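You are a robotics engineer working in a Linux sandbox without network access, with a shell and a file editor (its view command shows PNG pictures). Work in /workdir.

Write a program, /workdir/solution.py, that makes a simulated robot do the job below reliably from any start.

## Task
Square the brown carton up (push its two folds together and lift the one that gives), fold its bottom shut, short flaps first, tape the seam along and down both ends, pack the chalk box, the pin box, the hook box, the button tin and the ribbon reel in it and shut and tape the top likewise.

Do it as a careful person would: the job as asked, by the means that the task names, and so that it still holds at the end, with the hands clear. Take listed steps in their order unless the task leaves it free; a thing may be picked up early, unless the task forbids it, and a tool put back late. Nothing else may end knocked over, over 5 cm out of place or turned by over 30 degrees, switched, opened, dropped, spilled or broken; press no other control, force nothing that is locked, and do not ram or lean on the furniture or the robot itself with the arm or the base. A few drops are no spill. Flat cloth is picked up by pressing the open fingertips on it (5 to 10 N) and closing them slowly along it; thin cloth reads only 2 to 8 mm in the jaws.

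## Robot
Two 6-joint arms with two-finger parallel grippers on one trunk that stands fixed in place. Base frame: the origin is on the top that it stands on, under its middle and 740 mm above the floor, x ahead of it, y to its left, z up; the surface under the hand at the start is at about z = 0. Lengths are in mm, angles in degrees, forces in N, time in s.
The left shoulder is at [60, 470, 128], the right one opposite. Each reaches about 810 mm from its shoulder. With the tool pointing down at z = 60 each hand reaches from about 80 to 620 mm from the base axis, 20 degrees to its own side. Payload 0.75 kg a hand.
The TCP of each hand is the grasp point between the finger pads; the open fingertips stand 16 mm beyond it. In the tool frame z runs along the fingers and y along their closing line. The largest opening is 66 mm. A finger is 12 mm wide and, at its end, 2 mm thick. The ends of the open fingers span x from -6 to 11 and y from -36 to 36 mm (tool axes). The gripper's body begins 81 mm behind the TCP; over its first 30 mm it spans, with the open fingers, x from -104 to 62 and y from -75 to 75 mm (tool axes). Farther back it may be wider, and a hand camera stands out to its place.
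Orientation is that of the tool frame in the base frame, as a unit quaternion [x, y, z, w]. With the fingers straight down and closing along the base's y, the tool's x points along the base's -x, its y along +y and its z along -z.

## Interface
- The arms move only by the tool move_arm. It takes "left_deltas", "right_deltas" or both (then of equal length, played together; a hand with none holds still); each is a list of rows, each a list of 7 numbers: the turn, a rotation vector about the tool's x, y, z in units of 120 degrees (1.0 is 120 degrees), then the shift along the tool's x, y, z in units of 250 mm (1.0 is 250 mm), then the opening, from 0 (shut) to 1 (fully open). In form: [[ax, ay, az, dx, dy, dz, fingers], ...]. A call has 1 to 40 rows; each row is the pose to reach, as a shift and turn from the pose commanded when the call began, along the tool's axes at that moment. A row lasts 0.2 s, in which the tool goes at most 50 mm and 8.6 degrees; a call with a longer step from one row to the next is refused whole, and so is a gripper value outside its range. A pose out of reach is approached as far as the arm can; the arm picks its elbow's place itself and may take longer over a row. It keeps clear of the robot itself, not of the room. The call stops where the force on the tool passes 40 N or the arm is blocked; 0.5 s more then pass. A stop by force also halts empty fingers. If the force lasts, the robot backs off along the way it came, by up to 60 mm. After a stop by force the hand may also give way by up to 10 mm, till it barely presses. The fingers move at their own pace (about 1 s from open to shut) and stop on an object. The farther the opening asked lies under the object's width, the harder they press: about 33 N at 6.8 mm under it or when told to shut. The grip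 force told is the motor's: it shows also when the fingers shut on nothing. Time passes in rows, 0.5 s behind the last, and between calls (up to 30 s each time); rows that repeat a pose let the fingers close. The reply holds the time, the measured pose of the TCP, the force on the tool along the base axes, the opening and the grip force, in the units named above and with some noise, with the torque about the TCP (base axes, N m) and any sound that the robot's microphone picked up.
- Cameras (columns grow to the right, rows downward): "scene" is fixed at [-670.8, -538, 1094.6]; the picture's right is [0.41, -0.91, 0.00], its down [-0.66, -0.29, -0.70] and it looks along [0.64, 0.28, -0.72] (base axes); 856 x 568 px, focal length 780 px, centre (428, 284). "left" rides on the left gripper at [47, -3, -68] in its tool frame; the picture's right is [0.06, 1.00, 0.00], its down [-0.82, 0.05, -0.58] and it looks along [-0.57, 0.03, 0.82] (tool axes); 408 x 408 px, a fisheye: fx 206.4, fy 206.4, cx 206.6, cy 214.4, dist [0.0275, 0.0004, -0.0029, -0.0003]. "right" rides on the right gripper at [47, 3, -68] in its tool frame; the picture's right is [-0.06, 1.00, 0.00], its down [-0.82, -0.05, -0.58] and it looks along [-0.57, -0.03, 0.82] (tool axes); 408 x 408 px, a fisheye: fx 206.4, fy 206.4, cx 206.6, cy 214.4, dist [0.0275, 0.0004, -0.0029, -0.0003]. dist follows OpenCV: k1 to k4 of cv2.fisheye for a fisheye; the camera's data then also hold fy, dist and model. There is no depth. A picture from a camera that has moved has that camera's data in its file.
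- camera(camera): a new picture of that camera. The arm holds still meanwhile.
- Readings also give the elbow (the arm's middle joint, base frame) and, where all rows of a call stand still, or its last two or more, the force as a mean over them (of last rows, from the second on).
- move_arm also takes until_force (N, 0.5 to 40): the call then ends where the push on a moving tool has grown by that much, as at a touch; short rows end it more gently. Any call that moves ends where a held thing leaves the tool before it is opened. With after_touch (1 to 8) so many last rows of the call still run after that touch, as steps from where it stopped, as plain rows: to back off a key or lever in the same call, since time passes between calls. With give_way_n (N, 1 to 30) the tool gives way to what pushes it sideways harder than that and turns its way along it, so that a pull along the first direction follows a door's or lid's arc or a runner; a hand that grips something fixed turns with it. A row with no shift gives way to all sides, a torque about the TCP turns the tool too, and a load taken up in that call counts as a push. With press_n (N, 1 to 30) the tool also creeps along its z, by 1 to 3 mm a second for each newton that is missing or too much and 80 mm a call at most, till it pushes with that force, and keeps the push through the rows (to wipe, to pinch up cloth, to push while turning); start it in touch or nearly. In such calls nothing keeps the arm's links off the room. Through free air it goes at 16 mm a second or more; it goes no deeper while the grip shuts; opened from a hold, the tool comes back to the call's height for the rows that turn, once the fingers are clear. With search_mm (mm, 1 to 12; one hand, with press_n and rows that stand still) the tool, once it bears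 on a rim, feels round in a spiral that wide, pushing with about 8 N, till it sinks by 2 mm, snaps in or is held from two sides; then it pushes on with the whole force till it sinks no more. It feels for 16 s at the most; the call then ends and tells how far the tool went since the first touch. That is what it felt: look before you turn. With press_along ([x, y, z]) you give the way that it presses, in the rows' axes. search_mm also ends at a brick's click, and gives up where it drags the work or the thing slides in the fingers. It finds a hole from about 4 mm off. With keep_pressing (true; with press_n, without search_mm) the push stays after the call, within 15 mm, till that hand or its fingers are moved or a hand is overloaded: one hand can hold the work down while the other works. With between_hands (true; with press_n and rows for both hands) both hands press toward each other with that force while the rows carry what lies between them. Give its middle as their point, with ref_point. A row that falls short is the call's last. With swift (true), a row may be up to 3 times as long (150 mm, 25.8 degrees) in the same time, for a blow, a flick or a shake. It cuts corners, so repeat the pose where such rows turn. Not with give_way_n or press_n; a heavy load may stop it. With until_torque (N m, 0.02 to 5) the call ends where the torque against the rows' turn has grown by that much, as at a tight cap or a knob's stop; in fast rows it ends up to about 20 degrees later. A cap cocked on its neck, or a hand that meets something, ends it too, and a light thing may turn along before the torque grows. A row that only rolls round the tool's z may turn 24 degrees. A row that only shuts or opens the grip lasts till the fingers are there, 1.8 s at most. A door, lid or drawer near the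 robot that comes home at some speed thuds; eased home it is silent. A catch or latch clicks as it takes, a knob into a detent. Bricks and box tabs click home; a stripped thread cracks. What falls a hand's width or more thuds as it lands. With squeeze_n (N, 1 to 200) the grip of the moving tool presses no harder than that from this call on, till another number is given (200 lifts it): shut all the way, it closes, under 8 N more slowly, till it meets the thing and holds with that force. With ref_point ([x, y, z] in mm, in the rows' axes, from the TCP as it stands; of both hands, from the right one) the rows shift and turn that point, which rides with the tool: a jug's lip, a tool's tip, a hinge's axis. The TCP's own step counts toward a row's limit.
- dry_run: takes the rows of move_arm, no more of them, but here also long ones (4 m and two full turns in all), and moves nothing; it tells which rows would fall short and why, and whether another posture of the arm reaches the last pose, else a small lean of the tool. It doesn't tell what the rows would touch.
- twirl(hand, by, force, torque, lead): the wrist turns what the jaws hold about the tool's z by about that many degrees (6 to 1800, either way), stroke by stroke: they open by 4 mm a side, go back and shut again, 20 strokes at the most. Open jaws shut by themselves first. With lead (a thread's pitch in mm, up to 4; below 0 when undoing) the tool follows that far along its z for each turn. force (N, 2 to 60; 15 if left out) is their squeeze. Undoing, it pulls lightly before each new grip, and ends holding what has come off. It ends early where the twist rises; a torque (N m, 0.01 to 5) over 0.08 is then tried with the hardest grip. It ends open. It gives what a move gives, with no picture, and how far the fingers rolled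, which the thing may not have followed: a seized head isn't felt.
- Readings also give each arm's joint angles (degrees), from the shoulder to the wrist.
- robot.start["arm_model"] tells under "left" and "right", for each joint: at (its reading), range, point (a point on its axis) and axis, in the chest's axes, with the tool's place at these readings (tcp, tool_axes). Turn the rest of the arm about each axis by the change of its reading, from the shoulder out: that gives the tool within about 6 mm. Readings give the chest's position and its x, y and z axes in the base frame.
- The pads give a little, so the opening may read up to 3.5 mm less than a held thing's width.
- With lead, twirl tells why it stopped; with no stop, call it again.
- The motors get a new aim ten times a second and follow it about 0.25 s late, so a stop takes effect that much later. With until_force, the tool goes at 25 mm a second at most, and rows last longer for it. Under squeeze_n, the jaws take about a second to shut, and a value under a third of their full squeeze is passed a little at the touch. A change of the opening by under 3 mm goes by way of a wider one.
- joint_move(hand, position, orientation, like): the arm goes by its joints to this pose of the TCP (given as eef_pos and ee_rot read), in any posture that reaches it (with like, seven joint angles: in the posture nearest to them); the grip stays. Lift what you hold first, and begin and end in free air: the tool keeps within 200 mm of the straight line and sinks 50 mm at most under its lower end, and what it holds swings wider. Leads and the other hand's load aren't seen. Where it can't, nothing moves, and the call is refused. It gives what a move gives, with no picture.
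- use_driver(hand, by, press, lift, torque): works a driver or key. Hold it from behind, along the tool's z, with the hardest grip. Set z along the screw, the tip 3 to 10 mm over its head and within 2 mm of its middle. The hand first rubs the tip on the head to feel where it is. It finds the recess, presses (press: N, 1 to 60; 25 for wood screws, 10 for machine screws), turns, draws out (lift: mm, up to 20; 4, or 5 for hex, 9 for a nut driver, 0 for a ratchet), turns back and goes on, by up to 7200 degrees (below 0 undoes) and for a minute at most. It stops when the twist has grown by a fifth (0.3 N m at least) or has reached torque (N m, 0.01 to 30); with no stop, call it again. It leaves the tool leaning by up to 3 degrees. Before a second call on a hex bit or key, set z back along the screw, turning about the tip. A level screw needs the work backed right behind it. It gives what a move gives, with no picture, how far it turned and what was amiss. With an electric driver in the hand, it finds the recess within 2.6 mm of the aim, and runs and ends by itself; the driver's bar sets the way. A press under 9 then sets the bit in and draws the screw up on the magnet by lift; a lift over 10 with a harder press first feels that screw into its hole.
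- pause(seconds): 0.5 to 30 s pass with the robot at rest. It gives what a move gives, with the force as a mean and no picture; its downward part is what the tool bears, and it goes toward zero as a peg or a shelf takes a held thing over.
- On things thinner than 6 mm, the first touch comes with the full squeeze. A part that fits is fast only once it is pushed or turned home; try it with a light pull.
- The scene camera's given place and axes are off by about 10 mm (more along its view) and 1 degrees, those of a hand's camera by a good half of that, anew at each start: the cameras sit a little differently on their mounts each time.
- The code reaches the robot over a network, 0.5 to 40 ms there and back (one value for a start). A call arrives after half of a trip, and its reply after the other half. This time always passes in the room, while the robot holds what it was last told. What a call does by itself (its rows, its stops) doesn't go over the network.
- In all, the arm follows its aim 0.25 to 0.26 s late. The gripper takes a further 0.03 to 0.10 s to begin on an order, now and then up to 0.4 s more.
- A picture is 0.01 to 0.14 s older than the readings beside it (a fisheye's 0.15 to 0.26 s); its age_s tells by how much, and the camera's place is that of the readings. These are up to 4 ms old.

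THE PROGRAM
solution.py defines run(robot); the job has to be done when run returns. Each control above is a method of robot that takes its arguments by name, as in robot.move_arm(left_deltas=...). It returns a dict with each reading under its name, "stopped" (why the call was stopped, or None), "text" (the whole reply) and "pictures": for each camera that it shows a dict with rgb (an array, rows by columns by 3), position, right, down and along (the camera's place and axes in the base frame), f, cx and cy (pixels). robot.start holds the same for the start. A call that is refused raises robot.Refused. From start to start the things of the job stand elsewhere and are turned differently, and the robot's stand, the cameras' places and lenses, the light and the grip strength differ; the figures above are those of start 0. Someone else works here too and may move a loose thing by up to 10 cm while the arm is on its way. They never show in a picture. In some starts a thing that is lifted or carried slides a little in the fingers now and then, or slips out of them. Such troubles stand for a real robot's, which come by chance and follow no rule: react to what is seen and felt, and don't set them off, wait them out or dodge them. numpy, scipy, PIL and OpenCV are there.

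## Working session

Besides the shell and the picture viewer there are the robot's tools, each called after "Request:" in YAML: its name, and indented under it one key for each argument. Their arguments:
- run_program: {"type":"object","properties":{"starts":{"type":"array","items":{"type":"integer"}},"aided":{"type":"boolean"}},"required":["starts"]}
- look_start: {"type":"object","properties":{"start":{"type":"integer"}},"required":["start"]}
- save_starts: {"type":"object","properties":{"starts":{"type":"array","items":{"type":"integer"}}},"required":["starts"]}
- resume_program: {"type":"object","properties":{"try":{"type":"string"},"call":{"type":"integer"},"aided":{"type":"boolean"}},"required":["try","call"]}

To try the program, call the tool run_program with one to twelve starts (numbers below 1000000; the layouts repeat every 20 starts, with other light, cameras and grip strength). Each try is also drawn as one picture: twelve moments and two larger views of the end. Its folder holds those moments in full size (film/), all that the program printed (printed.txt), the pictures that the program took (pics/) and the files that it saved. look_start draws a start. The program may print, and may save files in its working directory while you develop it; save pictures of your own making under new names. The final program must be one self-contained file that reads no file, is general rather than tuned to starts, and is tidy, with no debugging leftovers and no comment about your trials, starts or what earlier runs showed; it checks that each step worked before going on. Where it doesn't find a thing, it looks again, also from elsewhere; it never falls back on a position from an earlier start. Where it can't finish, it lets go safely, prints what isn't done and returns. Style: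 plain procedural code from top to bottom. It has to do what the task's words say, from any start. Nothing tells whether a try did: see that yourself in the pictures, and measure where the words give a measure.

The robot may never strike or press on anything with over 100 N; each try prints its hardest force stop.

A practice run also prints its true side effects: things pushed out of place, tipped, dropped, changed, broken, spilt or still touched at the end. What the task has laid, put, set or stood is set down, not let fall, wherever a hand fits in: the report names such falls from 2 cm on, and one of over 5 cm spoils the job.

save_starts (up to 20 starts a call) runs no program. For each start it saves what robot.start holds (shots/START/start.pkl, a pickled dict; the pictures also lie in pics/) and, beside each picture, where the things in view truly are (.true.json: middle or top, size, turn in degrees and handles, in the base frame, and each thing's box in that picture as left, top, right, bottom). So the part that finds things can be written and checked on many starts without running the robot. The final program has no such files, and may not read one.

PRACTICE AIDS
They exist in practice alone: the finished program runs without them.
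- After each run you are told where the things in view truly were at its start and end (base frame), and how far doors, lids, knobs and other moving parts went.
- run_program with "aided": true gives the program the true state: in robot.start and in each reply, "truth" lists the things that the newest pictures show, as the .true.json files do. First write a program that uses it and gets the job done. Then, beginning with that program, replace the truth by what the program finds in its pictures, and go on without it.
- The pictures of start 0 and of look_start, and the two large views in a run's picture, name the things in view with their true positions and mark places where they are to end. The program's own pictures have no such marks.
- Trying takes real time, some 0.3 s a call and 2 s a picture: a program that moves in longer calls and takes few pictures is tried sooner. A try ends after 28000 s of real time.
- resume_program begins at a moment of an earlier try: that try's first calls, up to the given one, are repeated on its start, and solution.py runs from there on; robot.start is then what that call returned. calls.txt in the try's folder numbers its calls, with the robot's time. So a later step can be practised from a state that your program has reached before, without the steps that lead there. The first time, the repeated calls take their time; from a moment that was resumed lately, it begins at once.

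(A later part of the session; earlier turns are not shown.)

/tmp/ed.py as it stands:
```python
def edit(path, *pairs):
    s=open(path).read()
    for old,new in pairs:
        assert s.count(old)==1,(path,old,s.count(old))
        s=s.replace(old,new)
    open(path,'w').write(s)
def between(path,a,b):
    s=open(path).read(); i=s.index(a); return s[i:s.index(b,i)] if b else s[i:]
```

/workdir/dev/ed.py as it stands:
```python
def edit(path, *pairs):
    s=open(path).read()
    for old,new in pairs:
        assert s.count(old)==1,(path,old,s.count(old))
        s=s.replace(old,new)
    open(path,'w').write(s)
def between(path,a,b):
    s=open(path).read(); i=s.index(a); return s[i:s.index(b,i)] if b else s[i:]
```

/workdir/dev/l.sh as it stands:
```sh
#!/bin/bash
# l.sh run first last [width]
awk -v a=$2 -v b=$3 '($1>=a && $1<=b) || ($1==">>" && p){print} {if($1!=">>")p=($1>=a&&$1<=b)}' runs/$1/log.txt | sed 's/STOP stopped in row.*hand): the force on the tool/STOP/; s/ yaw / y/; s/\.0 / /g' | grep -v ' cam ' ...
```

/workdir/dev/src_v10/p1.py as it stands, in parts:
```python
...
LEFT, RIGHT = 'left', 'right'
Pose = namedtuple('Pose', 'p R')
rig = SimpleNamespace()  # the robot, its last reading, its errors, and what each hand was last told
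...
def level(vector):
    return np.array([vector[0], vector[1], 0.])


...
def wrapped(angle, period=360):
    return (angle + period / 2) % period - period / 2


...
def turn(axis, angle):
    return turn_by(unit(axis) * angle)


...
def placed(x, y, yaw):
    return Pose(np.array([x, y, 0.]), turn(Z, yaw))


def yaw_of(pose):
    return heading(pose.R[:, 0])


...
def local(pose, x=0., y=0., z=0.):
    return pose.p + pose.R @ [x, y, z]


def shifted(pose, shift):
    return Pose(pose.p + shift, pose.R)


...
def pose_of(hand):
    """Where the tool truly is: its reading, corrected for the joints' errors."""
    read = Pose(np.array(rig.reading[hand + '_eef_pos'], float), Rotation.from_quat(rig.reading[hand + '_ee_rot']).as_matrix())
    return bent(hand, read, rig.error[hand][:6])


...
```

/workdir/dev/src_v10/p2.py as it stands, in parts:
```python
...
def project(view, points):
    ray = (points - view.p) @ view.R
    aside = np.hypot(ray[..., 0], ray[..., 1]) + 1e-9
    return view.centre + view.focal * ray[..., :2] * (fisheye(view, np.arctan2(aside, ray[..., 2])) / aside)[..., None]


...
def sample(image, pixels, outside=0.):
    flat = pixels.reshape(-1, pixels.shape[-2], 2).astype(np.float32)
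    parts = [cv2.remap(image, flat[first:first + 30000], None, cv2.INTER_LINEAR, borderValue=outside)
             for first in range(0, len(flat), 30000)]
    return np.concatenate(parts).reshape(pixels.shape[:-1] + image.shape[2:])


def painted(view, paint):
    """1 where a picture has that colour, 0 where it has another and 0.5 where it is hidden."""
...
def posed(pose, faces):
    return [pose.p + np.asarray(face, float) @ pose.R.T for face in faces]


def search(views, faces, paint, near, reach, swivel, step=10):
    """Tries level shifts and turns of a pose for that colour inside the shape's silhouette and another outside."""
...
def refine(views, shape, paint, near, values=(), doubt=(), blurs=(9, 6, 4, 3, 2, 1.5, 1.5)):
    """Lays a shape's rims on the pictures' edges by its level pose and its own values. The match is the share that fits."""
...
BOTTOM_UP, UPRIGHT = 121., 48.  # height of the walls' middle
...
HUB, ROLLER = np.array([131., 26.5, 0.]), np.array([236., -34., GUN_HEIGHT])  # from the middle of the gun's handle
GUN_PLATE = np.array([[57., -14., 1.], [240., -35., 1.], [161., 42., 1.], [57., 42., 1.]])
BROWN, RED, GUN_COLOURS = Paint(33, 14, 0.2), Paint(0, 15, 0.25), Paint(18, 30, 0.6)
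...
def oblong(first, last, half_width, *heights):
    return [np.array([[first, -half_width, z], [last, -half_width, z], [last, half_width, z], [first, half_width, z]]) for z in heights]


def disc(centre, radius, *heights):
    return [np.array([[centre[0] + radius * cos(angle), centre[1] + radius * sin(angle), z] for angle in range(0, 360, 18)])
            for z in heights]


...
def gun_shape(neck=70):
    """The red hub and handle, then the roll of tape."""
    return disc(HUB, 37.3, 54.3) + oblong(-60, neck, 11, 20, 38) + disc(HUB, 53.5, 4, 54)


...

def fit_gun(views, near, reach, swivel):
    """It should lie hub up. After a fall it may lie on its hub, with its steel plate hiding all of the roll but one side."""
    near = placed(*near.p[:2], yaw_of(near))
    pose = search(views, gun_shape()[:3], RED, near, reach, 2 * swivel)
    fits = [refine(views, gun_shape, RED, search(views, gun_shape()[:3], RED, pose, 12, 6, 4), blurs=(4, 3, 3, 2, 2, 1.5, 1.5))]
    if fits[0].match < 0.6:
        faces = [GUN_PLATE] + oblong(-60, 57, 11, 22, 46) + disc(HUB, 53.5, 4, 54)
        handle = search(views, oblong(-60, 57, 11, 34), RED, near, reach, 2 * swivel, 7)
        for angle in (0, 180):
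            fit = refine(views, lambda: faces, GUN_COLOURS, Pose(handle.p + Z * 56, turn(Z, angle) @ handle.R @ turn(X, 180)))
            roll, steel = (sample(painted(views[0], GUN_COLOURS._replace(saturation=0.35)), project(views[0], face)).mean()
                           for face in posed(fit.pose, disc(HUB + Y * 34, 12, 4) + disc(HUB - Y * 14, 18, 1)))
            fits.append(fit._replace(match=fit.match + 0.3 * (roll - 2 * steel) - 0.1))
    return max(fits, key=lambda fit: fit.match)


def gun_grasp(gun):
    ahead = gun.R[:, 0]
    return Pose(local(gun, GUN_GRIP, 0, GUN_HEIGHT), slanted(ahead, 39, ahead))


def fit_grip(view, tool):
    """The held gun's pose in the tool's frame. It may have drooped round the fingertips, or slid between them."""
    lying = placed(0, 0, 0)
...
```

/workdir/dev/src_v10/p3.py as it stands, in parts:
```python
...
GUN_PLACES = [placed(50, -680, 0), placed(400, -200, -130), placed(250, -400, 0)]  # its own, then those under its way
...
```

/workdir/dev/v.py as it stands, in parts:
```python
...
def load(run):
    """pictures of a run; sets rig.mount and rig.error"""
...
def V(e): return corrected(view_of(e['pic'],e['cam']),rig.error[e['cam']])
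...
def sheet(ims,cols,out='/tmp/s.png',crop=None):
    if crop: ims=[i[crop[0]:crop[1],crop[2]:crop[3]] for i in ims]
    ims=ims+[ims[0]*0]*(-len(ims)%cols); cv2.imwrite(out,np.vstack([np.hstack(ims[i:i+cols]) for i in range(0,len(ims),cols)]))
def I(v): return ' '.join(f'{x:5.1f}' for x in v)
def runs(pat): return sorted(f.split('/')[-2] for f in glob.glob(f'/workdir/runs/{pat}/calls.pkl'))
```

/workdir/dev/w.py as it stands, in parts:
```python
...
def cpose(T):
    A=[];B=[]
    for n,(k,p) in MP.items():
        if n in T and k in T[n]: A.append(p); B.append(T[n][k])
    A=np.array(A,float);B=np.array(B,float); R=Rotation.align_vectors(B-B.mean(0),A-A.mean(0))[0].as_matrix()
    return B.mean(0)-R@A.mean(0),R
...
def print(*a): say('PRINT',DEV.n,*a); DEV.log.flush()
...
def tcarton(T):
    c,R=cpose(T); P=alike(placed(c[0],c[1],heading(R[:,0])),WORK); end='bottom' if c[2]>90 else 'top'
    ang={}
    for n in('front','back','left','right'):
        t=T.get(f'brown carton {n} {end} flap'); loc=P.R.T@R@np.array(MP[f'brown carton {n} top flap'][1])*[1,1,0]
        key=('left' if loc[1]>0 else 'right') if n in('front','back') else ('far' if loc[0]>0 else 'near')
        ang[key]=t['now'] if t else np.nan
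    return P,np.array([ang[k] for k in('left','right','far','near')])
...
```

```bash
cd /workdir && dev/l.sh 075_start183 284 304 140;  dev/l.sh 075_start183 580 625 140 | grep '>>'; grep -h BAD runs/075*/log.txt | grep -v 'tape gun' | cut -c1-140 | head -20
```

```text
284 take_gun t455 r 113,-673,64 e 3,3,-95 F -1,-1,1 w58 | c 205,-24,121 y15 v 0,0,-100 bB=89 fB=91 lB=93 lW=91 rB=95  
285 take_gun t456 r 111,-674,64 e -2,-1,0 F 0,-1,-2 w58 | c 205,-24,121 y15 v 0,0,-100 bB=89 fB=91 lB=93 lW=91 rB=95  
286 take_gun t457 r 109,-676,28 e 0,0,-41 F 0,-1,1 w58 | c 205,-24,121 y15 v 0,0,-100 bB=89 fB=91 lB=93 lW=91 rB=95  
287 take_gun t458 r 110,-675,28 e 1,1,-1 F 1,2,0 w58 | c 205,-24,121 y15 v 0,0,-100 bB=89 fB=91 lB=93 lW=91 rB=95  
288 take_gun t461 r 110,-675,27 e 1,0,-2 F 0,-1,1 w22 | c 205,-24,121 y15 v 0,0,-100 bB=89 fB=91 lB=93 lW=91 rB=95  
289 take_gun t463 r 110,-675,124 e 0,1,95 F 0,0,2 w0 | c 205,-24,121 y15 v 0,0,-100 bB=88 fB=89 lB=92 lW=91 rB=92 STOP stopped in row 9 (rig
>> !289 take_gun stopped in row 9 (right hand): the held thing left the tool; the commanded pose is now the measured one 
>> PRINT 289 Setback: a thing has slipped from the right hand.
290 withdraw t465 r 110,-675,122 e 0,0,-2 F 0,0,1 w14 | c 205,-24,121 y15 v 0,0,-100 bB=87 fB=89 lB=91 lW=91 rB=91  
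291 withdraw t467 r 109,-675,242 e 0,0,119 F -1,0,-1 w14 | c 205,-25,121 y15 v 0,0,-100 bB=86 fB=88 lB=91 lW=91 rB=91  
292 withdraw t467 r 109,-675,243 e 0,0,-7 F 0,0,-2 w14 | c 205,-25,121 y15 v 0,0,-100 bB=86 fB=88 lB=91 lW=91 rB=91  
293 see_gun t472 r 149,-679,263 e 40,-5,13 F -1,-1,-1 w66 | c 205,-25,121 y15 v 0,0,-100 bB=85 fB=87 lB=91 lW=91 rB=91  
>>   294 see tape gun err 5,2,0 m0.83 pics 1 val  true 
295 take_gun t477 r 107,-684,159 e -43,-4,-111 F 0,0,1 w66 | c 205,-25,121 y15 v 0,0,-100 bB=85 fB=86 lB=91 lW=91 rB=91  
296 take_gun dry every row is in reach
297 take_gun t478 r 108,-686,70 e 0,-1,-89 F -1,-1,1 w58 | c 205,-25,121 y15 v 0,0,-100 bB=84 fB=86 lB=91 lW=91 rB=91  
298 take_gun t479 r 107,-685,68 e 0,1,-2 F 0,0,1 w58 | c 205,-25,121 y15 v 0,0,-100 bB=84 fB=86 lB=91 lW=91 rB=91  
299 take_gun t480 r 108,-684,28 e 1,1,-41 F 0,-1,1 w58 | c 205,-25,121 y15 v 0,0,-100 bB=84 fB=86 lB=91 lW=91 rB=91  
300 take_gun t481 r 108,-684,27 e 0,0,0 F 0,0,0 w58 | c 205,-25,121 y15 v 0,0,-100 bB=84 fB=86 lB=91 lW=91 rB=91  
301 take_gun t485 r 107,-684,27 e 0,1,-2 F 0,-2,1 w22 | c 205,-25,121 y15 v 0,0,-100 bB=84 fB=86 lB=91 lW=91 rB=91  
302 take_gun t487 r 106,-682,130 e -1,3,101 F 1,-2,-6 w22 | c 205,-25,121 y15 v 0,0,-100 bB=84 fB=86 lB=91 lW=91 rB=91  
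303 take_gun t488 r 106,-682,170 e -1,3,31 F 0,0,-5 w22 | c 205,-25,121 y15 v 0,0,-100 bB=84 fB=86 lB=91 lW=91 rB=91  
>>   304 grip m0.75 val 13,6 roller 117,33,142 err 0,1,2 roller err 0,-1,3
>> !584 pick:pin stopped in row 7 (left hand): the held thing left the tool; the commanded pose is now the measured one heard: thud
>> PRINT 584 Setback: a thing has slipped from the left hand.
>>   593 see board err -1,3,0 m0.92 pics 2 val  true 
>>   593 item pin box err -2,2,0 m0.88
>>   595 item pin box err 0,2,0 m0.68
>>   610 see board err -1,1,0 m0.92 pics 2 val  true 
>>   610 item pin box err -1,2,0 m0.86
>>   614 item pin box err -1,3,0 m0.93
>>   614 see pin box err -1,3,0 m0.93 pics 2 val  true 
>>   618 item pin box err -2,3,0 m0.86
>>   618 item pin box err -2,3,0 m0.86
>>   37 item pin box err 4,-15,1 m0.30 BAD
>>   129 see carton err 14,10,1 m0.71 pics 1 val 81 true 86 BAD
>>   368 item button tin err -83,-95,0 m0.06 BAD
>>   368 item hook box err 7,13,69 m0.24 BAD
>>   368 item ribbon reel err 105,39,0 m0.05 BAD
>>   368 item pin box err 37,92,-24 m0.26 BAD
>>   402 item ribbon reel err -53,-50,0 m0.11 BAD
>>   436 item pin box err 14,13,90 m0.43 BAD
>>   37 item chalk box err -2,-5,-88 m0.50 BAD
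>>   37 item button tin err 86,42,0 m0.06 BAD
>>   143 see carton err 10,11,-1 m0.77 pics 1 val 73 true 77 BAD
>>   158 see carton err 2,1,5 m0.72 pics 2 val 13,-1,0,0,0 true -11 -1 -1 0 0 BAD
>>   161 see carton err 3,0,5 m0.73 pics 2 val 12,-1,1,0,0 true -11 -1 -1 0 0 BAD
>>   391 item button tin err 105,53,0 m0.00 BAD
>>   391 item hook box err 7,-8,90 m0.33 BAD
>>   391 item ribbon reel err 21,-3,0 m0.00 BAD
>>   391 item pin box err 78,-100,75 m0.30 BAD
>>   425 item pin box err 4,-23,1 m0.37 BAD
>>   41 item pin box err -14,-1,-88 m0.35 BAD
>>   148 see carton err 6,15,0 m0.72 pics 1 val 79 true 86 BAD
```

```bash
cd /workdir && export OMP_NUM_THREADS=1 && cat > /tmp/a.py <<'E'
import sys; sys.path.insert(0,'/workdir/dev')
from v import *
E=load('075_start177'); ims=[]
for n in (369,370,573):
    e=[e for e in E if e['n']==n][0]; ims.append(cv2.resize(e['pic']['rgb'][:,:,::-1],None,fx=1.3,fy=1.3))
E=load('075_start174')
for n in (282,284,388):
    e=[e for e in E if e['n']==n][0]; ims.append(cv2.resize(e['pic']['rgb'][:,:,::-1],None,fx=1.3,fy=1.3))
sheet(ims,3)
E
python3 /tmp/a.py; cat dev/gun7.py | head -30; grep -n 'def trial' -A28 runs/071*/solution.py 2>/dev/null | head -50; ls runs/071*| head -20
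```

```text
"""handle & centre of the gun in the tool frame at the start of taping, before and after the last swing"""
import sys,re; sys.path.insert(0,'/workdir/dev')
from v import *
for run in runs(sys.argv[1]):
    m,rig.error=pickle.load(open(f'/workdir/runs/{run}/rig.pkl','rb'))
    C=pickle.load(open(f'/workdir/runs/{run}/calls.pkl','rb'))
    idx=[i for i,c in enumerate(C) if c['label'].endswith('tape_seam')]
    groups=np.split(idx,np.where(np.diff(idx)>8)[0]+1)
    for g in groups:
        if len(g)<5: continue
        out=f"{run[9:]}@{C[g[0]]['n']}:"
        for i in (g[0],g[-3],g[-1]):
            c=C[i]; T={t['name']:t for t in c['read'].get('truth',[])}; rig.reading=c['read']; P=pose_of(RIGHT)
            if 'red tape gun' in T:
                t=T['red tape gun']; f=lambda p:','.join(f'{x:.0f}' for x in (np.array(p)-P.p)@P.R)
                out+=f"  H {f(t['handles'][0]):11s} C {f(t['centre']):12s} w{width_of(RIGHT):.1f} g{c['read']['right_grip_force']:.0f} |"
            else: out+=f"  w{width_of(RIGHT):.1f} |"
        print(out)
runs/071_start140/solution.py:1983:def trial():
runs/071_start140/solution.py-1984-    calibrate(); swing(left=PARKED)
runs/071_start140/solution.py-1985-    k=int(abs(rig.error[LEFT][3])*1000)%4
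runs/071_start140/solution.py-1986-    mid=(UPRIGHT,BOTTOM_UP)[k%2]
runs/071_start140/solution.py-1987-    held=retried(take_gun,WORK,mid,hands=[RIGHT])
runs/071_start140/solution.py-1988-    if k>1: move(right=gun_at(WORK,mid,held,(-70,-190,110),36))
runs/071_start140/solution.py-1989-    say('case',k)
runs/071_start140/solution.py-1990-    del rig.taken[RIGHT]; set_jaws(RIGHT,50); wait(1); withdraw([RIGHT])
runs/071_start140/solution.py-1991-    look_from(right=viewpoint(RIGHT,np.array([330.,-230,0]),270,0,0))
runs/071_start140/solution.py-1992-    g=true_gun()
runs/071_start140/solution.py-1993-    look_from(right=viewpoint(RIGHT,local(g,100)*[1,1,0],270,0,0)); look_from(right=viewpoint(RIGHT,local(g,100)*[1,1,0],270,0,10))
runs/071_start140/solution.py-1994-    tried(fetch_gun,g,hands=[RIGHT])
runs/071_start140/solution.py-1995-    tried(see_gun,placed(50,-680,0),False,hands=[RIGHT]); true_gun(); say('home',_I(chained(rig.gun_home, inverse(gun_grasp(placed(0, 0, 0)))).p),round(yaw_of(rig.gun_home)))
--
runs/071_start141/solution.py:1983:def trial():
runs/071_start141/solution.py-1984-    calibrate(); swing(left=PARKED)
runs/071_start141/solution.py-1985-    k=int(abs(rig.error[LEFT][3])*1000)%4
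runs/071_start141/solution.py-1986-    mid=(UPRIGHT,BOTTOM_UP)[k%2]
runs/071_start141/solution.py-1987-    held=retried(take_gun,WORK,mid,hands=[RIGHT])
runs/071_start141/solution.py-1988-    if k>1: move(right=gun_at(WORK,mid,held,(-70,-190,110),36))
runs/071_start141/solution.py-1989-    say('case',k)
runs/071_start141/solution.py-1990-    del rig.taken[RIGHT]; set_jaws(RIGHT,50); wait(1); withdraw([RIGHT])
runs/071_start141/solution.py-1991-    look_from(right=viewpoint(RIGHT,np.array([330.,-230,0]),270,0,0))
runs/071_start141/solution.py-1992-    g=true_gun()
runs/071_start141/solution.py-1993-    look_from(right=viewpoint(RIGHT,local(g,100)*[1,1,0],270,0,0)); look_from(right=viewpoint(RIGHT,local(g,100)*[1,1,0],270,0,10))
runs/071_start141/solution.py-1994-    tried(fetch_gun,g,hands=[RIGHT])
runs/071_start141/solution.py-1995-    tried(see_gun,placed(50,-680,0),False,hands=[RIGHT]); true_gun(); say('home',_I(chained(rig.gun_home, inverse(gun_grasp(placed(0, 0, 0)))).p),round(yaw_of(rig.gun_home)))
--
runs/071_start142/solution.py:1983:def trial():
runs/071_start142/solution.py-1984-    calibrate(); swing(left=PARKED)
runs/071_start142/solution.py-1985-    k=int(abs(rig.error[LEFT][3])*1000)%4
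runs/071_start142/solution.py-1986-    mid=(UPRIGHT,BOTTOM_UP)[k%2]
runs/071_start142/solution.py-1987-    held=retried(take_gun,WORK,mid,hands=[RIGHT])
runs/071_start142/solution.py-1988-    if k>1: move(right=gun_at(WORK,mid,held,(-70,-190,110),36))
runs/071_start142/solution.py-1989-    say('case',k)
runs/071_start142/solution.py-1990-    del rig.taken[RIGHT]; set_jaws(RIGHT,50); wait(1); withdraw([RIGHT])
runs/071_start142/solution.py-1991-    look_from(right=viewpoint(RIGHT,np.array([330.,-230,0]),270,0,0))
runs/071_start142/solution.py-1992-    g=true_gun()
runs/071_start142/solution.py-1993-    look_from(right=viewpoint(RIGHT,local(g,100)*[1,1,0],270,0,0)); look_from(right=viewpoint(RIGHT,local(g,100)*[1,1,0],270,0,10))
runs/071_start142/solution.py-1994-    tried(fetch_gun,g,hands=[RIGHT])
runs/071_start142/solution.py-1995-    tried(see_gun,placed(50,-680,0),False,hands=[RIGHT]); true_gun(); say('home',_I(chained(rig.gun_home, inverse(gun_grasp(placed(0, 0, 0)))).p),round(yaw_of(rig.gun_home)))
--
runs/071_start143/solution.py:1983:def trial():
runs/071_start143/solution.py-1984-    calibrate(); swing(left=PARKED)
runs/071_start143/solution.py-1985-    k=int(abs(rig.error[LEFT][3])*1000)%4
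runs/071_start143/solution.py-1986-    mid=(UPRIGHT,BOTTOM_UP)[k%2]
runs/071_start143/solution.py-1987-    held=retried(take_gun,WORK,mid,hands=[RIGHT])
runs/071_start143/solution.py-1988-    if k>1: move(right=gun_at(WORK,mid,held,(-70,-190,110),36))
runs/071_start143/solution.py-1989-    say('case',k)
runs/071_start143/solution.py-1990-    del rig.taken[RIGHT]; set_jaws(RIGHT,50); wait(1); withdraw([RIGHT])
runs/071_start140:
calls.pkl
calls.txt
film
film.png
fits.pkl
log.txt
pics
pics.pkl
printed.txt
rig.pkl
solution.py

runs/071_start141:
calls.pkl
calls.txt
film
film.png
fits.pkl
log.txt
```

View /tmp/s.png

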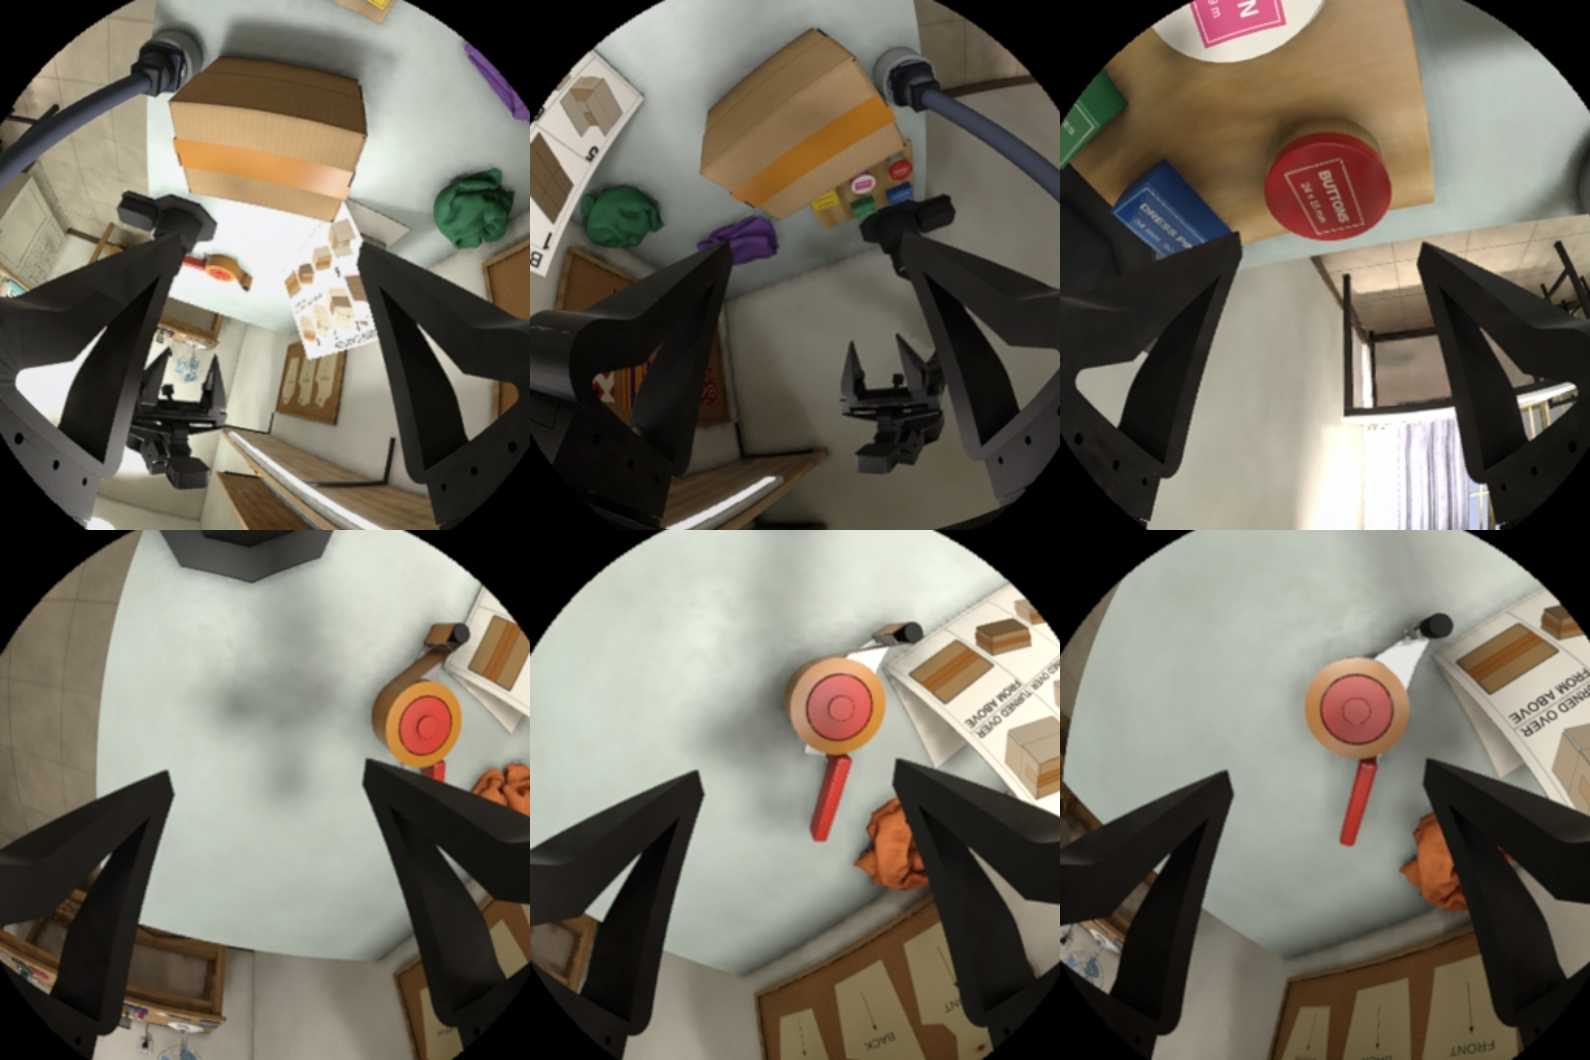

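```bash
cd /workdir; cat dev/gun8.py; grep -n 'def true_gun' -A14 runs/071_start140/solution.py; sed -n '/^#ENDHELP/,$p' dev/w.py | sed -n 34,75p | cut -c1-220
```

```text
"""per taping: carton shift (a,b,yaw) by the far wall, left force; est-true of roller a at landing"""
import sys,re; sys.path.insert(0,'/workdir/dev')
from v import *
for run in runs(sys.argv[1]):
    m,rig.error=pickle.load(open(f'/workdir/runs/{run}/rig.pkl','rb'))
    C=pickle.load(open(f'/workdir/runs/{run}/calls.pkl','rb'))
    idx=[i for i,c in enumerate(C) if c['label'].endswith('tape_seam')]
    if not idx: continue
    for g in np.split(idx,np.where(np.diff(idx)>8)[0]+1):
        P0=None; rows=[]
        for i in g:
            c=C[i]; T={t['name']:t for t in c['read'].get('truth',[])}; rig.reading=c['read']
            try: P,_=tcarton(T); cc,R=cpose(T); p,Xg=gun_now(T,P.R[:,1])
            except Exception: continue
            P0=P0 or P; q=P.R.T@(p-P.p)-Z*(cc[2]+LID); rows.append((q,P0.R.T@(P.p-P0.p),yaw_of(P)-yaw_of(P0),P.R.T@force_on(LEFT),np.degrees(np.arccos(abs(R[2,1]))),c['read']['right_grip_force'],cc[2],np.degrees(np.arcsin(Xg@P.R[:,0]))-np.degrees(np.arcsin(-pose_of(RIGHT).R[2,1]))))
        far=[r for r in rows if 110<r[0][0]<130 and r[0][2]<5]; lid=[r for r in rows if 0<r[0][0]<110 and 5<r[0][2]<10.5]
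        if not far or not lid: continue
        print(f"{run[9:]}@{C[g[0]]['n']}{'B' if far[0][6]>90 else 'T'} grip {far[0][5]:.0f} shift",I(far[-1][1][:2]),f"yaw {far[-1][2]:.1f} tilt {max(r[4] for r in far):.1f} leftF",I(far[len(far)//2][3]),f"pry {max(r[7] for r in far):.1f} land {lid[0][0][0]:.0f} end shift",I(rows[-1][1][:2]),f"{rows[-1][2]:.1f}")
1977:def true_gun():
1978-    rig.robot.camera(camera='scene'); t=seen_now(3).get('red tape gun')
1979-    if not t: return None
1980-    P=placed(*t['handles'][0][:2],t['yaw']); fl=np.cross(P.R[:,0],np.array(t['centre'])-P.p)[2]<0
1981-    say('gun',_I(t['handles'][0]),'c',_I(t['centre']),t['yaw'],'flipped' if fl else 'normal',t.get('foot_top_z'))
1982-    return Pose(P.p+Z*54,P.R@turn(X,180)) if fl else P
1983-def trial():
1984-    calibrate(); swing(left=PARKED)
1985-    k=int(abs(rig.error[LEFT][3])*1000)%4
1986-    mid=(UPRIGHT,BOTTOM_UP)[k%2]
1987-    held=retried(take_gun,WORK,mid,hands=[RIGHT])
1988-    if k>1: move(right=gun_at(WORK,mid,held,(-70,-190,110),36))
1989-    say('case',k)
1990-    del rig.taken[RIGHT]; set_jaws(RIGHT,50); wait(1); withdraw([RIGHT])
1991-    look_from(right=viewpoint(RIGHT,np.array([330.,-230,0]),270,0,0))
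_fit_item=fit_item
def fit_item(views,name,near,reach):
    f=_fit_item(views,name,near,reach)
    try:
        P=tthing(seen_now(len(views)),name); e=_err(f.pose,P,ITEMS[name].round); bad=(np.linalg.norm(e[:2])>9 or abs(e[2])>6)
        (say if bad and f.match>0.5 else note)(f"  {DEV.n} item {name} err {_I(e)} m{f.match:.2f}"+' BAD'*int(bad))
    except Exception: pass
    return f
_fit_grip=fit_grip
def fit_grip(view,tool):
    f=_fit_grip(view,tool)
    try:
        G=chained(tool,f.pose); t=seen_now(1)['red tape gun']
        note(f'  {DEV.n} grip m{f.match:.2f} val',_I(f.values),'roller',_I(local(f.pose,*ROLLER)),'err',_I(local(G,94,17,29)-t['centre']),'roller err',_I(local(G,*ROLLER)-gun_now(seen_now(1),-G.R[:,2])[0]))
    except Exception as x: note('no grip truth',repr(x))
    return f
_see_carton=see_carton
def see_carton(*a,**k):
    r=_see_carton(*a,**k); note('  flaps',_I(r[1]))
    if DEV.taped: DEV.taped=False; end_views(r[0],a[1])
    return r
_tape_seam=tape_seam
def tape_seam(*a):
    r=_tape_seam(*a); DEV.taped=True; note('whole',r); return r
_calibrate=calibrate
def calibrate():
    _calibrate(); note('cal',*[np.round(e,1).tolist() for e in rig.error.values()]); save_rig()
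def save_rig(): pickle.dump(({h:tuple(m) for h,m in rig.mount.items()},rig.error),open('rig.pkl','wb'))
def resume(run,n):
    """state of the program after call n of an earlier run"""
    m,rig.error=pickle.load(open(f'/workdir/runs/{run}/rig.pkl','rb')); rig.mount={h:Pose(*v) for h,v in m.items()}; save_rig()
    c=[c for c in pickle.load(open(f'/workdir/runs/{run}/calls.pkl','rb')) if c['n']<=n][-1]
    rig.aim={h:Pose(*v) for h,v in c['aim'].items()}; rig.opening=c['opening']; DEV.n=n; rig.taken={h:Pose(*v) for h,v in c.get('taken',{}).items()}; rig.gun_home=c.get('home') and Pose(*c['home'])
_lies_in=lies_in
def lies_in(box,name):
    r=_lies_in(box,name); t=seen_now(1).get(name); q=None if t is None else (np.array(t['centre'])-box.p)@box.R
    true=q is not None and abs(q[0])<110 and abs(q[1])<75
    (note if r==true else say)(f'  {DEV.n} lies_in {name} {r} true {true}',None if q is None else _I(q),None if t is None else t.get('yaw'),t and t.get('foot_top_z'))
    return true if DEV.fix and rig.robot.start.get('truth') else r
def _wrap(name,loud):
    fn=globals()[name]
    def w(*a,**k):
```

```bash
cd /workdir && export OMP_NUM_THREADS=1 && cat > /tmp/e.py <<'E'
import sys; sys.path.insert(0,'/workdir/dev')
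from ed import *
s=open('/workdir/src/p2.py').read()
old=s[s.index('def fit_gun('):s.index('def gun_grasp(')]
new='''def fit_gun(views, near, reach, swivel):
    """It should lie hub up. After a fall it may lie on its hub, with its steel plate hiding all of the roll but one side."""
    def share(paint, pose, face):
        return sample(painted(views[0], paint), project(views[0], *posed(pose, face))).mean()

    def with_handle(fit):
        return fit._replace(match=fit.match - 0.4 * (1 - share(RED, fit.pose, [np.linspace([-50, 0, 30], [40, 0, 30], 10)])))

    hub = placed(*local(near, *HUB)[:2], yaw_of(near))
    for window in (1.5 * reach, min(180, 3 * swivel), 10), (12, 6, 4):
        hub = search(views, [face - HUB for face in gun_shape()[:3]], RED, hub, *window)
    fits = [with_handle(refine(views, gun_shape, RED, shifted(hub, -hub.R @ HUB), blurs=(4, 3, 3, 2, 2, 1.5, 1.5)))]
    if fits[0].match < 0.6:
        faces, plate = [GUN_PLATE] + oblong(-60, 57, 11, 22, 46) + disc(HUB, 53.5, 4, 54), GUN_COLOURS._replace(saturation=0.35)
        handle = search(views, oblong(-60, 57, 11, 34), RED, placed(*near.p[:2], yaw_of(near)), 1.5 * reach, min(90, 2 * swivel), 7)
        for angle in (0, 180):
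            fit = refine(views, lambda: faces, GUN_COLOURS, Pose(handle.p + Z * 56, turn(Z, angle) @ handle.R @ turn(X, 180)))
            roll, steel = share(plate, fit.pose, disc(HUB + Y * 34, 12, 4)), share(plate, fit.pose, disc(HUB - Y * 14, 18, 1))
            fits.append(with_handle(fit._replace(match=fit.match + 0.3 * (roll - 2 * steel) - 0.1)))
    return max(fits, key=lambda fit: fit.match)


'''
edit('/workdir/src/p2.py',(old,new))
E
python3 /tmp/e.py; cat > dev/gun9.py <<'E'
"""fit_gun on stored pictures: gun9.py pattern [only unsure]"""
import sys; sys.path.insert(0,'/workdir/dev')
from v import *
def truth(e):
    t=e['truth'].get('red tape gun')
    if not t: return None,None
    P=placed(*t['handles'][0][:2],t['yaw']); return P,np.cross(P.R[:,0],np.array(t['centre'])-P.p)[2]<0
for run in sum([runs(p) for p in sys.argv[1].split(',')],[]):
    E=load(run); done=0
    for e in E:
        if e['cam']!='right' or not ('see_gun' in e['label'] or run.startswith('071') and not e['label']): continue
        P,fl=truth(e); v=V(e); done+=1
        if len(sys.argv)>2 and done>int(sys.argv[2]): break
        spot=pose=None; rig.reading=e['read']; T=pose_of(RIGHT); spot=level(T.p+T.R[:,2]*270)
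        place=min(GUN_PLACES,key=lambda p:np.linalg.norm(local(p,100)-spot)); near=shifted(place,spot-local(place,100))
        t0=time.time(); f=fit_gun([v],near,150,90)
        print(run[:3],run[9:],e['n'],'spot',I(spot[:2]),f'm{f.match:.2f} flip {int(f.pose.R[2,2]<0)}',('none '+I(f.pose.p[:2])) if P is None else f"true {I(P.p[:2])} {yaw_of(P):.0f} {int(fl)} err {I((f.pose.p-P.p)[:2])} {wrapped(yaw_of(f.pose)-yaw_of(P)):.0f}",f'{time.time()-t0:.1f}s')
E
(python3 dev/gun9.py '075_start174,072_start164' > /tmp/o1.txt &  python3 dev/gun9.py '071*' > /tmp/o2.txt; wait); cat /tmp/o1.txt | cut -c1-130; awk '{print}' /tmp/o2.txt | cut -c1-130 | head -70
```

```text
Still running in the background as job /tmp/bash_jobs.1000/4d1e187fcbf6 (pid 6717).
```

```bash
cd /workdir; ps aux | grep gun9 | head -3 | cut -c1-150; cat /tmp/o1.txt | cut -c1-130; cat /tmp/o2.txt | cut -c1-130 | head -70
```

```text
agent     6746  0.0  0.0   4320  2684 ?        S    19:04   0:00 grep gun9
075 174 251 spot 154.4 -669.1 m0.84 flip 0 true  66.0 -664.0 -2 0 err  -4.1   0.1 0 4.8s
075 174 265 spot 160.9 -678.6 m0.82 flip 0 true  65.0 -678.0 -3 0 err  -3.8   0.4 1 4.5s
075 174 282 spot 154.9 -678.3 m0.49 flip 0 true 443.0 -732.0 126 0 err -74.2 -41.4 -35 6.8s
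075 174 284 spot 298.5 -657.2 m0.88 flip 0 true 443.0 -732.0 126 0 err  -3.6   0.7 2 4.3s
075 174 296 spot 150.2 -675.6 m0.48 flip 0 true 443.0 -732.0 126 0 err -72.3 -41.0 -34 6.8s
075 174 298 spot 296.3 -653.1 m0.88 flip 0 true 443.0 -732.0 126 0 err  -3.5   1.3 2 4.2s
075 174 340 spot 153.4 -673.6 m0.43 flip 0 true 443.0 -732.0 126 0 err -78.1 -41.8 -36 7.0s
075 174 342 spot 299.4 -652.4 m0.87 flip 0 true 443.0 -732.0 126 0 err  -2.7   0.1 2 5.2s
075 174 354 spot 148.0 -675.7 m0.47 flip 0 true 443.0 -732.0 126 0 err -74.0 -41.3 -35 6.5s
075 174 356 spot 295.3 -655.9 m0.89 flip 0 true 443.0 -732.0 126 0 err  -3.6   0.7 2 4.3s
075 174 370 spot 297.2 -670.7 m0.70 flip 0 true 448.0 -750.0 127 0 err  -2.1  -1.1 -0 5.1s
075 174 372 spot 303.2 -675.8 m0.89 flip 0 true 448.0 -750.0 127 0 err  -3.7   0.6 1 4.3s
075 174 384 spot 150.3 -677.4 m0.39 flip 0 true 448.0 -750.0 127 0 err -80.5 -43.1 -38 6.8s
075 174 386 spot 149.5 -679.8 m0.52 flip 0 true 448.0 -750.0 127 0 err -58.9 -37.6 -29 6.1s
075 174 388 spot 301.7 -674.9 m0.77 flip 0 true 448.0 -750.0 127 0 err  -2.7  -1.6 0 3.9s
075 174 429 spot 152.5 -672.6 m0.07 flip 0 true 448.0 -750.0 127 0 err -100.8  58.2 -52 7.1s
075 174 431 spot 153.0 -672.6 m0.53 flip 0 true 448.0 -750.0 127 0 err -52.0 -35.0 -26 6.0s
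075 174 433 spot 150.1 -671.8 m0.42 flip 0 true 448.0 -750.0 127 0 err -63.9 -38.3 -31 6.8s
075 174 435 spot 151.4 -674.3 m0.48 flip 0 true 448.0 -750.0 127 0 err -60.3 -38.1 -29 6.1s
075 174 437 spot 305.9 -672.4 m0.76 flip 0 true 448.0 -750.0 127 0 err  -2.5  -1.3 -0 3.7s
075 174 449 spot 149.5 -674.8 m0.53 flip 0 true 448.0 -750.0 127 0 err -59.0 -37.2 -29 6.3s
075 174 451 spot 148.3 -676.9 m0.48 flip 0 true 448.0 -750.0 127 0 err -60.0 -38.0 -29 5.9s
075 174 453 spot 302.7 -677.9 m0.84 flip 0 true 448.0 -750.0 127 0 err  -3.6  -0.0 0 4.6s
075 174 465 spot 148.7 -672.8 m-0.14 flip 0 true 448.0 -750.0 127 0 err -72.7 117.7 93 6.9s
075 174 467 spot 149.3 -672.2 m0.46 flip 0 true 448.0 -750.0 127 0 err -63.1 -39.3 -31 6.6s
075 174 469 spot 146.2 -674.5 m0.53 flip 0 true 448.0 -750.0 127 0 err -52.0 -34.1 -25 5.9s
075 174 471 spot 149.3 -674.7 m0.43 flip 0 true 448.0 -750.0 127 0 err -63.4 -39.5 -31 6.2s
075 174 473 spot 305.0 -674.8 m0.80 flip 0 true 448.0 -750.0 127 0 err  -4.3   1.0 1 4.3s
075 174 478 spot 338.0 -282.6 m-0.23 flip 0 none 648.0 -300.0 7.0s
075 174 480 spot 335.7 -283.9 m-0.21 flip 1 none 549.3 -318.7 6.6s
075 174 482 spot 334.2 -282.8 m-0.20 flip 0 none 280.6   5.2 6.1s
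075 174 484 spot 335.4 -285.1 m-0.01 flip 0 none 626.4 -327.4 6.0s
075 174 486 spot 337.2 -283.6 m-0.32 flip 1 none 328.7 -75.4 5.4s
075 174 491 spot 347.3 -396.7 m-0.05 flip 0 none 361.4 -704.0 6.0s
075 174 493 spot 318.7 -624.9 m0.80 flip 0 true 448.0 -750.0 127 0 err  -4.3   0.5 1 4.7s
072 164 240 spot 148.7 -673.4 m0.89 flip 0 true  58.0 -625.0 -17 0 err  -2.6   0.6 -0 4.1s
072 164 254 spot 146.8 -668.1 m0.89 flip 0 true  59.0 -643.0 -18 0 err  -3.5   0.2 1 4.3s
072 164 268 spot 149.7 -684.2 m0.88 flip 0 true  58.0 -657.0 -18 0 err  -3.0   0.2 0 4.4s
072 164 349 spot 152.6 -671.2 m-0.17 flip 1 none 123.1 -539.6 6.2s
072 164 351 spot 151.7 -670.7 m-0.26 flip 0 none -40.2 -897.1 5.6s
072 164 353 spot 148.7 -671.4 m-0.18 flip 1 none  66.8 -569.5 5.3s
072 164 355 spot 151.1 -672.8 m-0.18 flip 1 none 110.7 -545.6 5.9s
072 164 357 spot 151.4 -672.3 m-0.23 flip 1 none 121.3 -541.1 5.6s
072 164 362 spot 331.8 -283.1 m0.78 flip 1 none 467.6 -69.8 5.9s
072 164 364 spot 443.2 -171.7 m0.87 flip 1 none 469.2 -70.5 6.1s
072 164 668 spot 151.2 -676.8 m-0.06 flip 0 true 361.0 -328.0 -98 1 err  -1.6 -79.9 -49 6.0s
072 164 670 spot 150.8 -676.6 m0.05 flip 1 true 361.0 -328.0 -98 1 err -243.1 -219.5 144 5.5s
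072 164 672 spot 149.2 -673.3 m-0.34 flip 1 true 361.0 -328.0 -98 1 err -295.6 -235.1 -83 6.6s
072 164 674 spot 150.3 -673.3 m-0.01 flip 1 true 361.0 -328.0 -98 1 err -255.4 -217.3 146 5.0s
072 164 676 spot 150.0 -674.8 m-0.26 flip 0 true 361.0 -328.0 -98 1 err -395.2 -584.0 121 5.8s
072 164 681 spot 338.8 -284.0 m0.59 flip 1 true 361.0 -328.0 -98 1 err  -3.2   0.9 1 6.6s
072 164 683 spot 339.3 -428.6 m0.74 flip 1 true 361.0 -328.0 -98 1 err  -1.8   3.3 -0 5.6s
072 164 699 spot 141.6 -670.0 m0.85 flip 0 true  44.0 -675.0 -37 0 err  -3.3   0.6 0 4.3s
072 164 830 spot 152.2 -674.5 m0.89 flip 0 true  67.0 -661.0 -18 0 err  -3.7   1.0 0 4.1s
```

```bash
cd /workdir && export OMP_NUM_THREADS=1 && cat > dev/tp.py <<'E'
"""taped carton: match of the shut model, and the tape's colour on the seam"""
import sys; sys.path.insert(0,'/workdir/dev')
from v import *
import v as VV
out=[]
for run in sum([runs(p) for p in sys.argv[1].split(',')],[]):
    E=load(run)
    for i,e in enumerate(E):
        if e['label'].endswith('end_views') and e['cam']=='left':
            pair=E[i-2:i]
            if not all('see_carton' in p['label'] for p in pair): continue
            T={**pair[0]['truth'],**pair[1]['truth']}
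            try: P,ang=tcarton(T); c,_=cpose(T)
            except Exception: continue
            out.append((run,pair[0]['n'],[V(p) for p in pair],tuple(P),BOTTOM_UP if c[2]>90 else UPRIGHT,ang))
pickle.dump([(a,b,[dict(v._asdict(),hsv=v.hsv.astype(np.float16),shades=v.shades.astype(np.float16),hidden=v.hidden.astype(np.uint8)) for v in vs],*r) for a,b,vs,*r in out],open(sys.argv[2],'wb')); print(len(out))
E
time timeout 400 python3 dev/tp.py '075*,072*' /tmp/tp.pkl; cat /tmp/o2.txt | cut -c1-130 | awk '$9<0.55 || 1' | head -5
```

```text
45
071 140 34 spot 153.5 -675.6 m0.74 flip 0 true  86.0 -647.0 2 0 err  -3.6  -1.4 -1 4.9s
071 140 48 spot 178.2 -659.9 m0.78 flip 0 true  87.0 -664.0 2 0 err  -4.0  -1.4 -1 4.5s
071 140 69 spot 337.5 -220.9 m0.30 flip 0 true 381.0 -129.0 177 0 err   1.6  -5.9 -3 6.0s
071 140 72 spot 284.0 -121.1 m0.59 flip 0 true 381.0 -129.0 177 0 err   5.9  -6.6 0 5.8s
071 140 74 spot 284.3 -122.4 m0.52 flip 0 true 381.0 -129.0 177 0 err   5.6  -6.0 1 6.1s
real	0m33.158s
user	0m27.000s
sys	0m2.249s
```

```bash
cd /workdir && cut -c5-130 /tmp/o2.txt | awk '{ if ($2>60) print }' | sed 's/  */ /g' | head -60
```

```text
140 69 spot 337.5 -220.9 m0.30 flip 0 true 381.0 -129.0 177 0 err 1.6 -5.9 -3 6.0s
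140 72 spot 284.0 -121.1 m0.59 flip 0 true 381.0 -129.0 177 0 err 5.9 -6.6 0 5.8s
140 74 spot 284.3 -122.4 m0.52 flip 0 true 381.0 -129.0 177 0 err 5.6 -6.0 1 6.1s
140 85 spot 153.8 -674.9 m-0.24 flip 0 true 381.0 -129.0 178 0 err -31.3 -638.6 -58 6.5s
140 87 spot 151.5 -677.9 m-0.27 flip 0 true 381.0 -129.0 178 0 err -443.3 -753.2 -167 6.4s
140 89 spot 150.1 -674.5 m-0.28 flip 0 true 381.0 -129.0 178 0 err -80.8 -600.5 143 6.4s
140 91 spot 152.5 -674.5 m-0.26 flip 0 true 381.0 -129.0 178 0 err -334.9 -813.8 -93 5.8s
140 93 spot 152.4 -676.9 m-0.27 flip 0 true 381.0 -129.0 178 0 err -440.3 -760.0 -160 6.7s
141 69 spot 333.7 -222.9 m0.72 flip 1 true 265.0 -305.0 146 1 err 10.4 -2.4 -0 5.7s
141 72 spot 187.4 -245.0 m0.64 flip 1 true 265.0 -305.0 146 1 err 14.5 -0.7 -1 5.4s
141 74 spot 189.1 -245.6 m0.68 flip 1 true 265.0 -305.0 146 1 err 15.4 -1.3 -1 6.1s
141 90 spot 145.4 -671.2 m0.85 flip 0 true 68.0 -666.0 -15 0 err 10.8 -2.4 1 4.5s
142 62 spot 174.3 -671.4 m0.90 flip 0 true 73.0 -665.0 -4 0 err 5.8 -2.0 1 4.7s
142 82 spot 333.7 -220.7 m0.05 flip 1 true 377.0 -111.0 -124 0 err 1.0 -7.6 -179 5.5s
142 85 spot 320.5 -187.5 m0.05 flip 1 true 377.0 -111.0 -124 0 err -3.1 2.6 180 6.0s
142 87 spot 321.4 -188.1 m0.19 flip 1 true 377.0 -111.0 -124 0 err -0.8 -7.4 178 5.7s
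142 98 spot 152.0 -671.5 m-0.14 flip 0 none 55.3 -530.6 6.7s
142 100 spot 150.8 -674.3 m-0.26 flip 0 none -56.6 -899.0 6.1s
142 102 spot 150.9 -673.6 m-0.19 flip 1 none 69.8 -536.2 6.3s
142 104 spot 150.4 -673.6 m-0.20 flip 0 none 47.9 -949.6 5.5s
142 106 spot 154.3 -673.0 m-0.26 flip 0 none -53.9 -908.5 6.7s
143 65 spot 153.7 -674.8 m-0.24 flip 0 true 415.0 -49.0 -145 0 err -65.0 -731.2 -94 6.7s
143 67 spot 153.4 -676.3 m-0.25 flip 1 true 415.0 -49.0 -145 0 err -352.0 -523.9 147 5.8s
143 69 spot 153.3 -673.6 m-0.26 flip 0 true 415.0 -49.0 -145 0 err -349.4 -483.0 171 5.9s
143 71 spot 153.5 -674.0 m-0.16 flip 1 true 415.0 -49.0 -145 0 err -362.6 -509.5 -42 5.9s
143 73 spot 153.4 -673.6 m-0.22 flip 0 true 415.0 -49.0 -145 0 err -446.1 -857.9 169 7.2s
145 68 spot 326.2 -227.1 m0.18 flip 1 true 420.0 -250.0 175 1 err -11.4 11.0 -29 6.3s
145 71 spot 315.4 -237.7 m0.23 flip 1 true 420.0 -250.0 175 1 err 2.0 13.1 -166 6.0s
145 73 spot 315.7 -238.6 m0.19 flip 1 true 420.0 -250.0 175 1 err -6.9 19.8 -162 7.4s
145 84 spot 149.1 -672.9 m-0.27 flip 0 none 342.5 -781.4 7.3s
145 86 spot 147.6 -674.3 m-0.28 flip 0 none -71.9 -889.0 7.1s
145 88 spot 146.0 -671.3 m-0.19 flip 0 none 433.9 -701.8 6.4s
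145 90 spot 148.9 -673.2 m-0.20 flip 0 none 30.2 -948.8 5.8s
145 92 spot 148.5 -674.4 m-0.25 flip 0 none -59.9 -896.0 6.8s
147 76 spot 151.7 -675.9 m0.85 flip 0 true -1.0 -665.0 -6 0 err -9.0 -1.7 -0 4.8s
149 70 spot 325.7 -227.9 m0.27 flip 1 true 224.0 -322.0 152 0 err -22.6 7.9 171 6.5s
149 73 spot 136.4 -271.7 m-0.03 flip 1 true 224.0 -322.0 152 0 err -0.8 1.2 179 5.8s
149 75 spot 135.0 -272.0 m0.04 flip 1 true 224.0 -322.0 152 0 err -0.6 0.8 179 5.7s
149 86 spot 151.7 -671.8 m-0.22 flip 0 none 328.3 -771.2 6.3s
149 88 spot 150.9 -675.0 m-0.26 flip 0 none -82.5 -888.7 5.9s
149 90 spot 150.8 -675.7 m-0.39 flip 0 none 417.0 -681.3 5.7s
149 92 spot 151.0 -672.0 m-0.20 flip 1 none 54.7 -557.9 5.6s
149 94 spot 152.3 -673.4 m-0.25 flip 0 none -69.7 -897.2 6.2s
151 71 spot 147.2 -674.6 m-0.28 flip 0 none -67.4 -877.7 7.1s
151 73 spot 147.1 -674.9 m-0.23 flip 0 none 172.2 -461.7 6.0s
151 75 spot 146.3 -674.2 m-0.27 flip 0 none -71.5 -883.7 6.3s
151 77 spot 148.1 -672.0 m-0.30 flip 1 none 33.9 -839.1 5.5s
151 79 spot 149.8 -674.7 m-0.25 flip 0 none 392.7 -801.0 5.6s
152 76 spot 147.5 -674.8 m0.85 flip 0 true 33.0 -680.0 -1 0 err 11.2 -1.7 1 4.5s
155 76 spot 147.5 -672.3 m0.91 flip 0 true 44.0 -705.0 16 0 err -8.8 -1.8 0 4.5s
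157 76 spot 146.4 -672.4 m-0.27 flip 0 none 342.7 -772.7 7.0s
157 78 spot 147.0 -671.8 m-0.32 flip 0 none 41.7 -952.0 6.0s
157 80 spot 147.6 -674.6 m-0.29 flip 0 none 437.5 -675.6 6.4s
157 82 spot 147.7 -671.8 m-0.19 flip 0 none 74.6 -541.1 6.1s
157 84 spot 147.0 -675.0 m-0.24 flip 0 none -11.8 -862.0 7.8s
158 76 spot 141.8 -670.7 m-0.13 flip 1 none 143.8 -517.7 6.8s
158 78 spot 143.9 -671.1 m-0.20 flip 1 none 87.0 -536.1 8.0s
158 80 spot 141.5 -670.2 m-0.16 flip 1 none -154.8 -641.4 7.0s
158 82 spot 143.8 -672.5 m0.21 flip 1 none 84.1 -530.4 5.7s
158 84 spot 145.4 -674.0 m-0.25 flip 1 none 111.9 -547.4 7.1s
```

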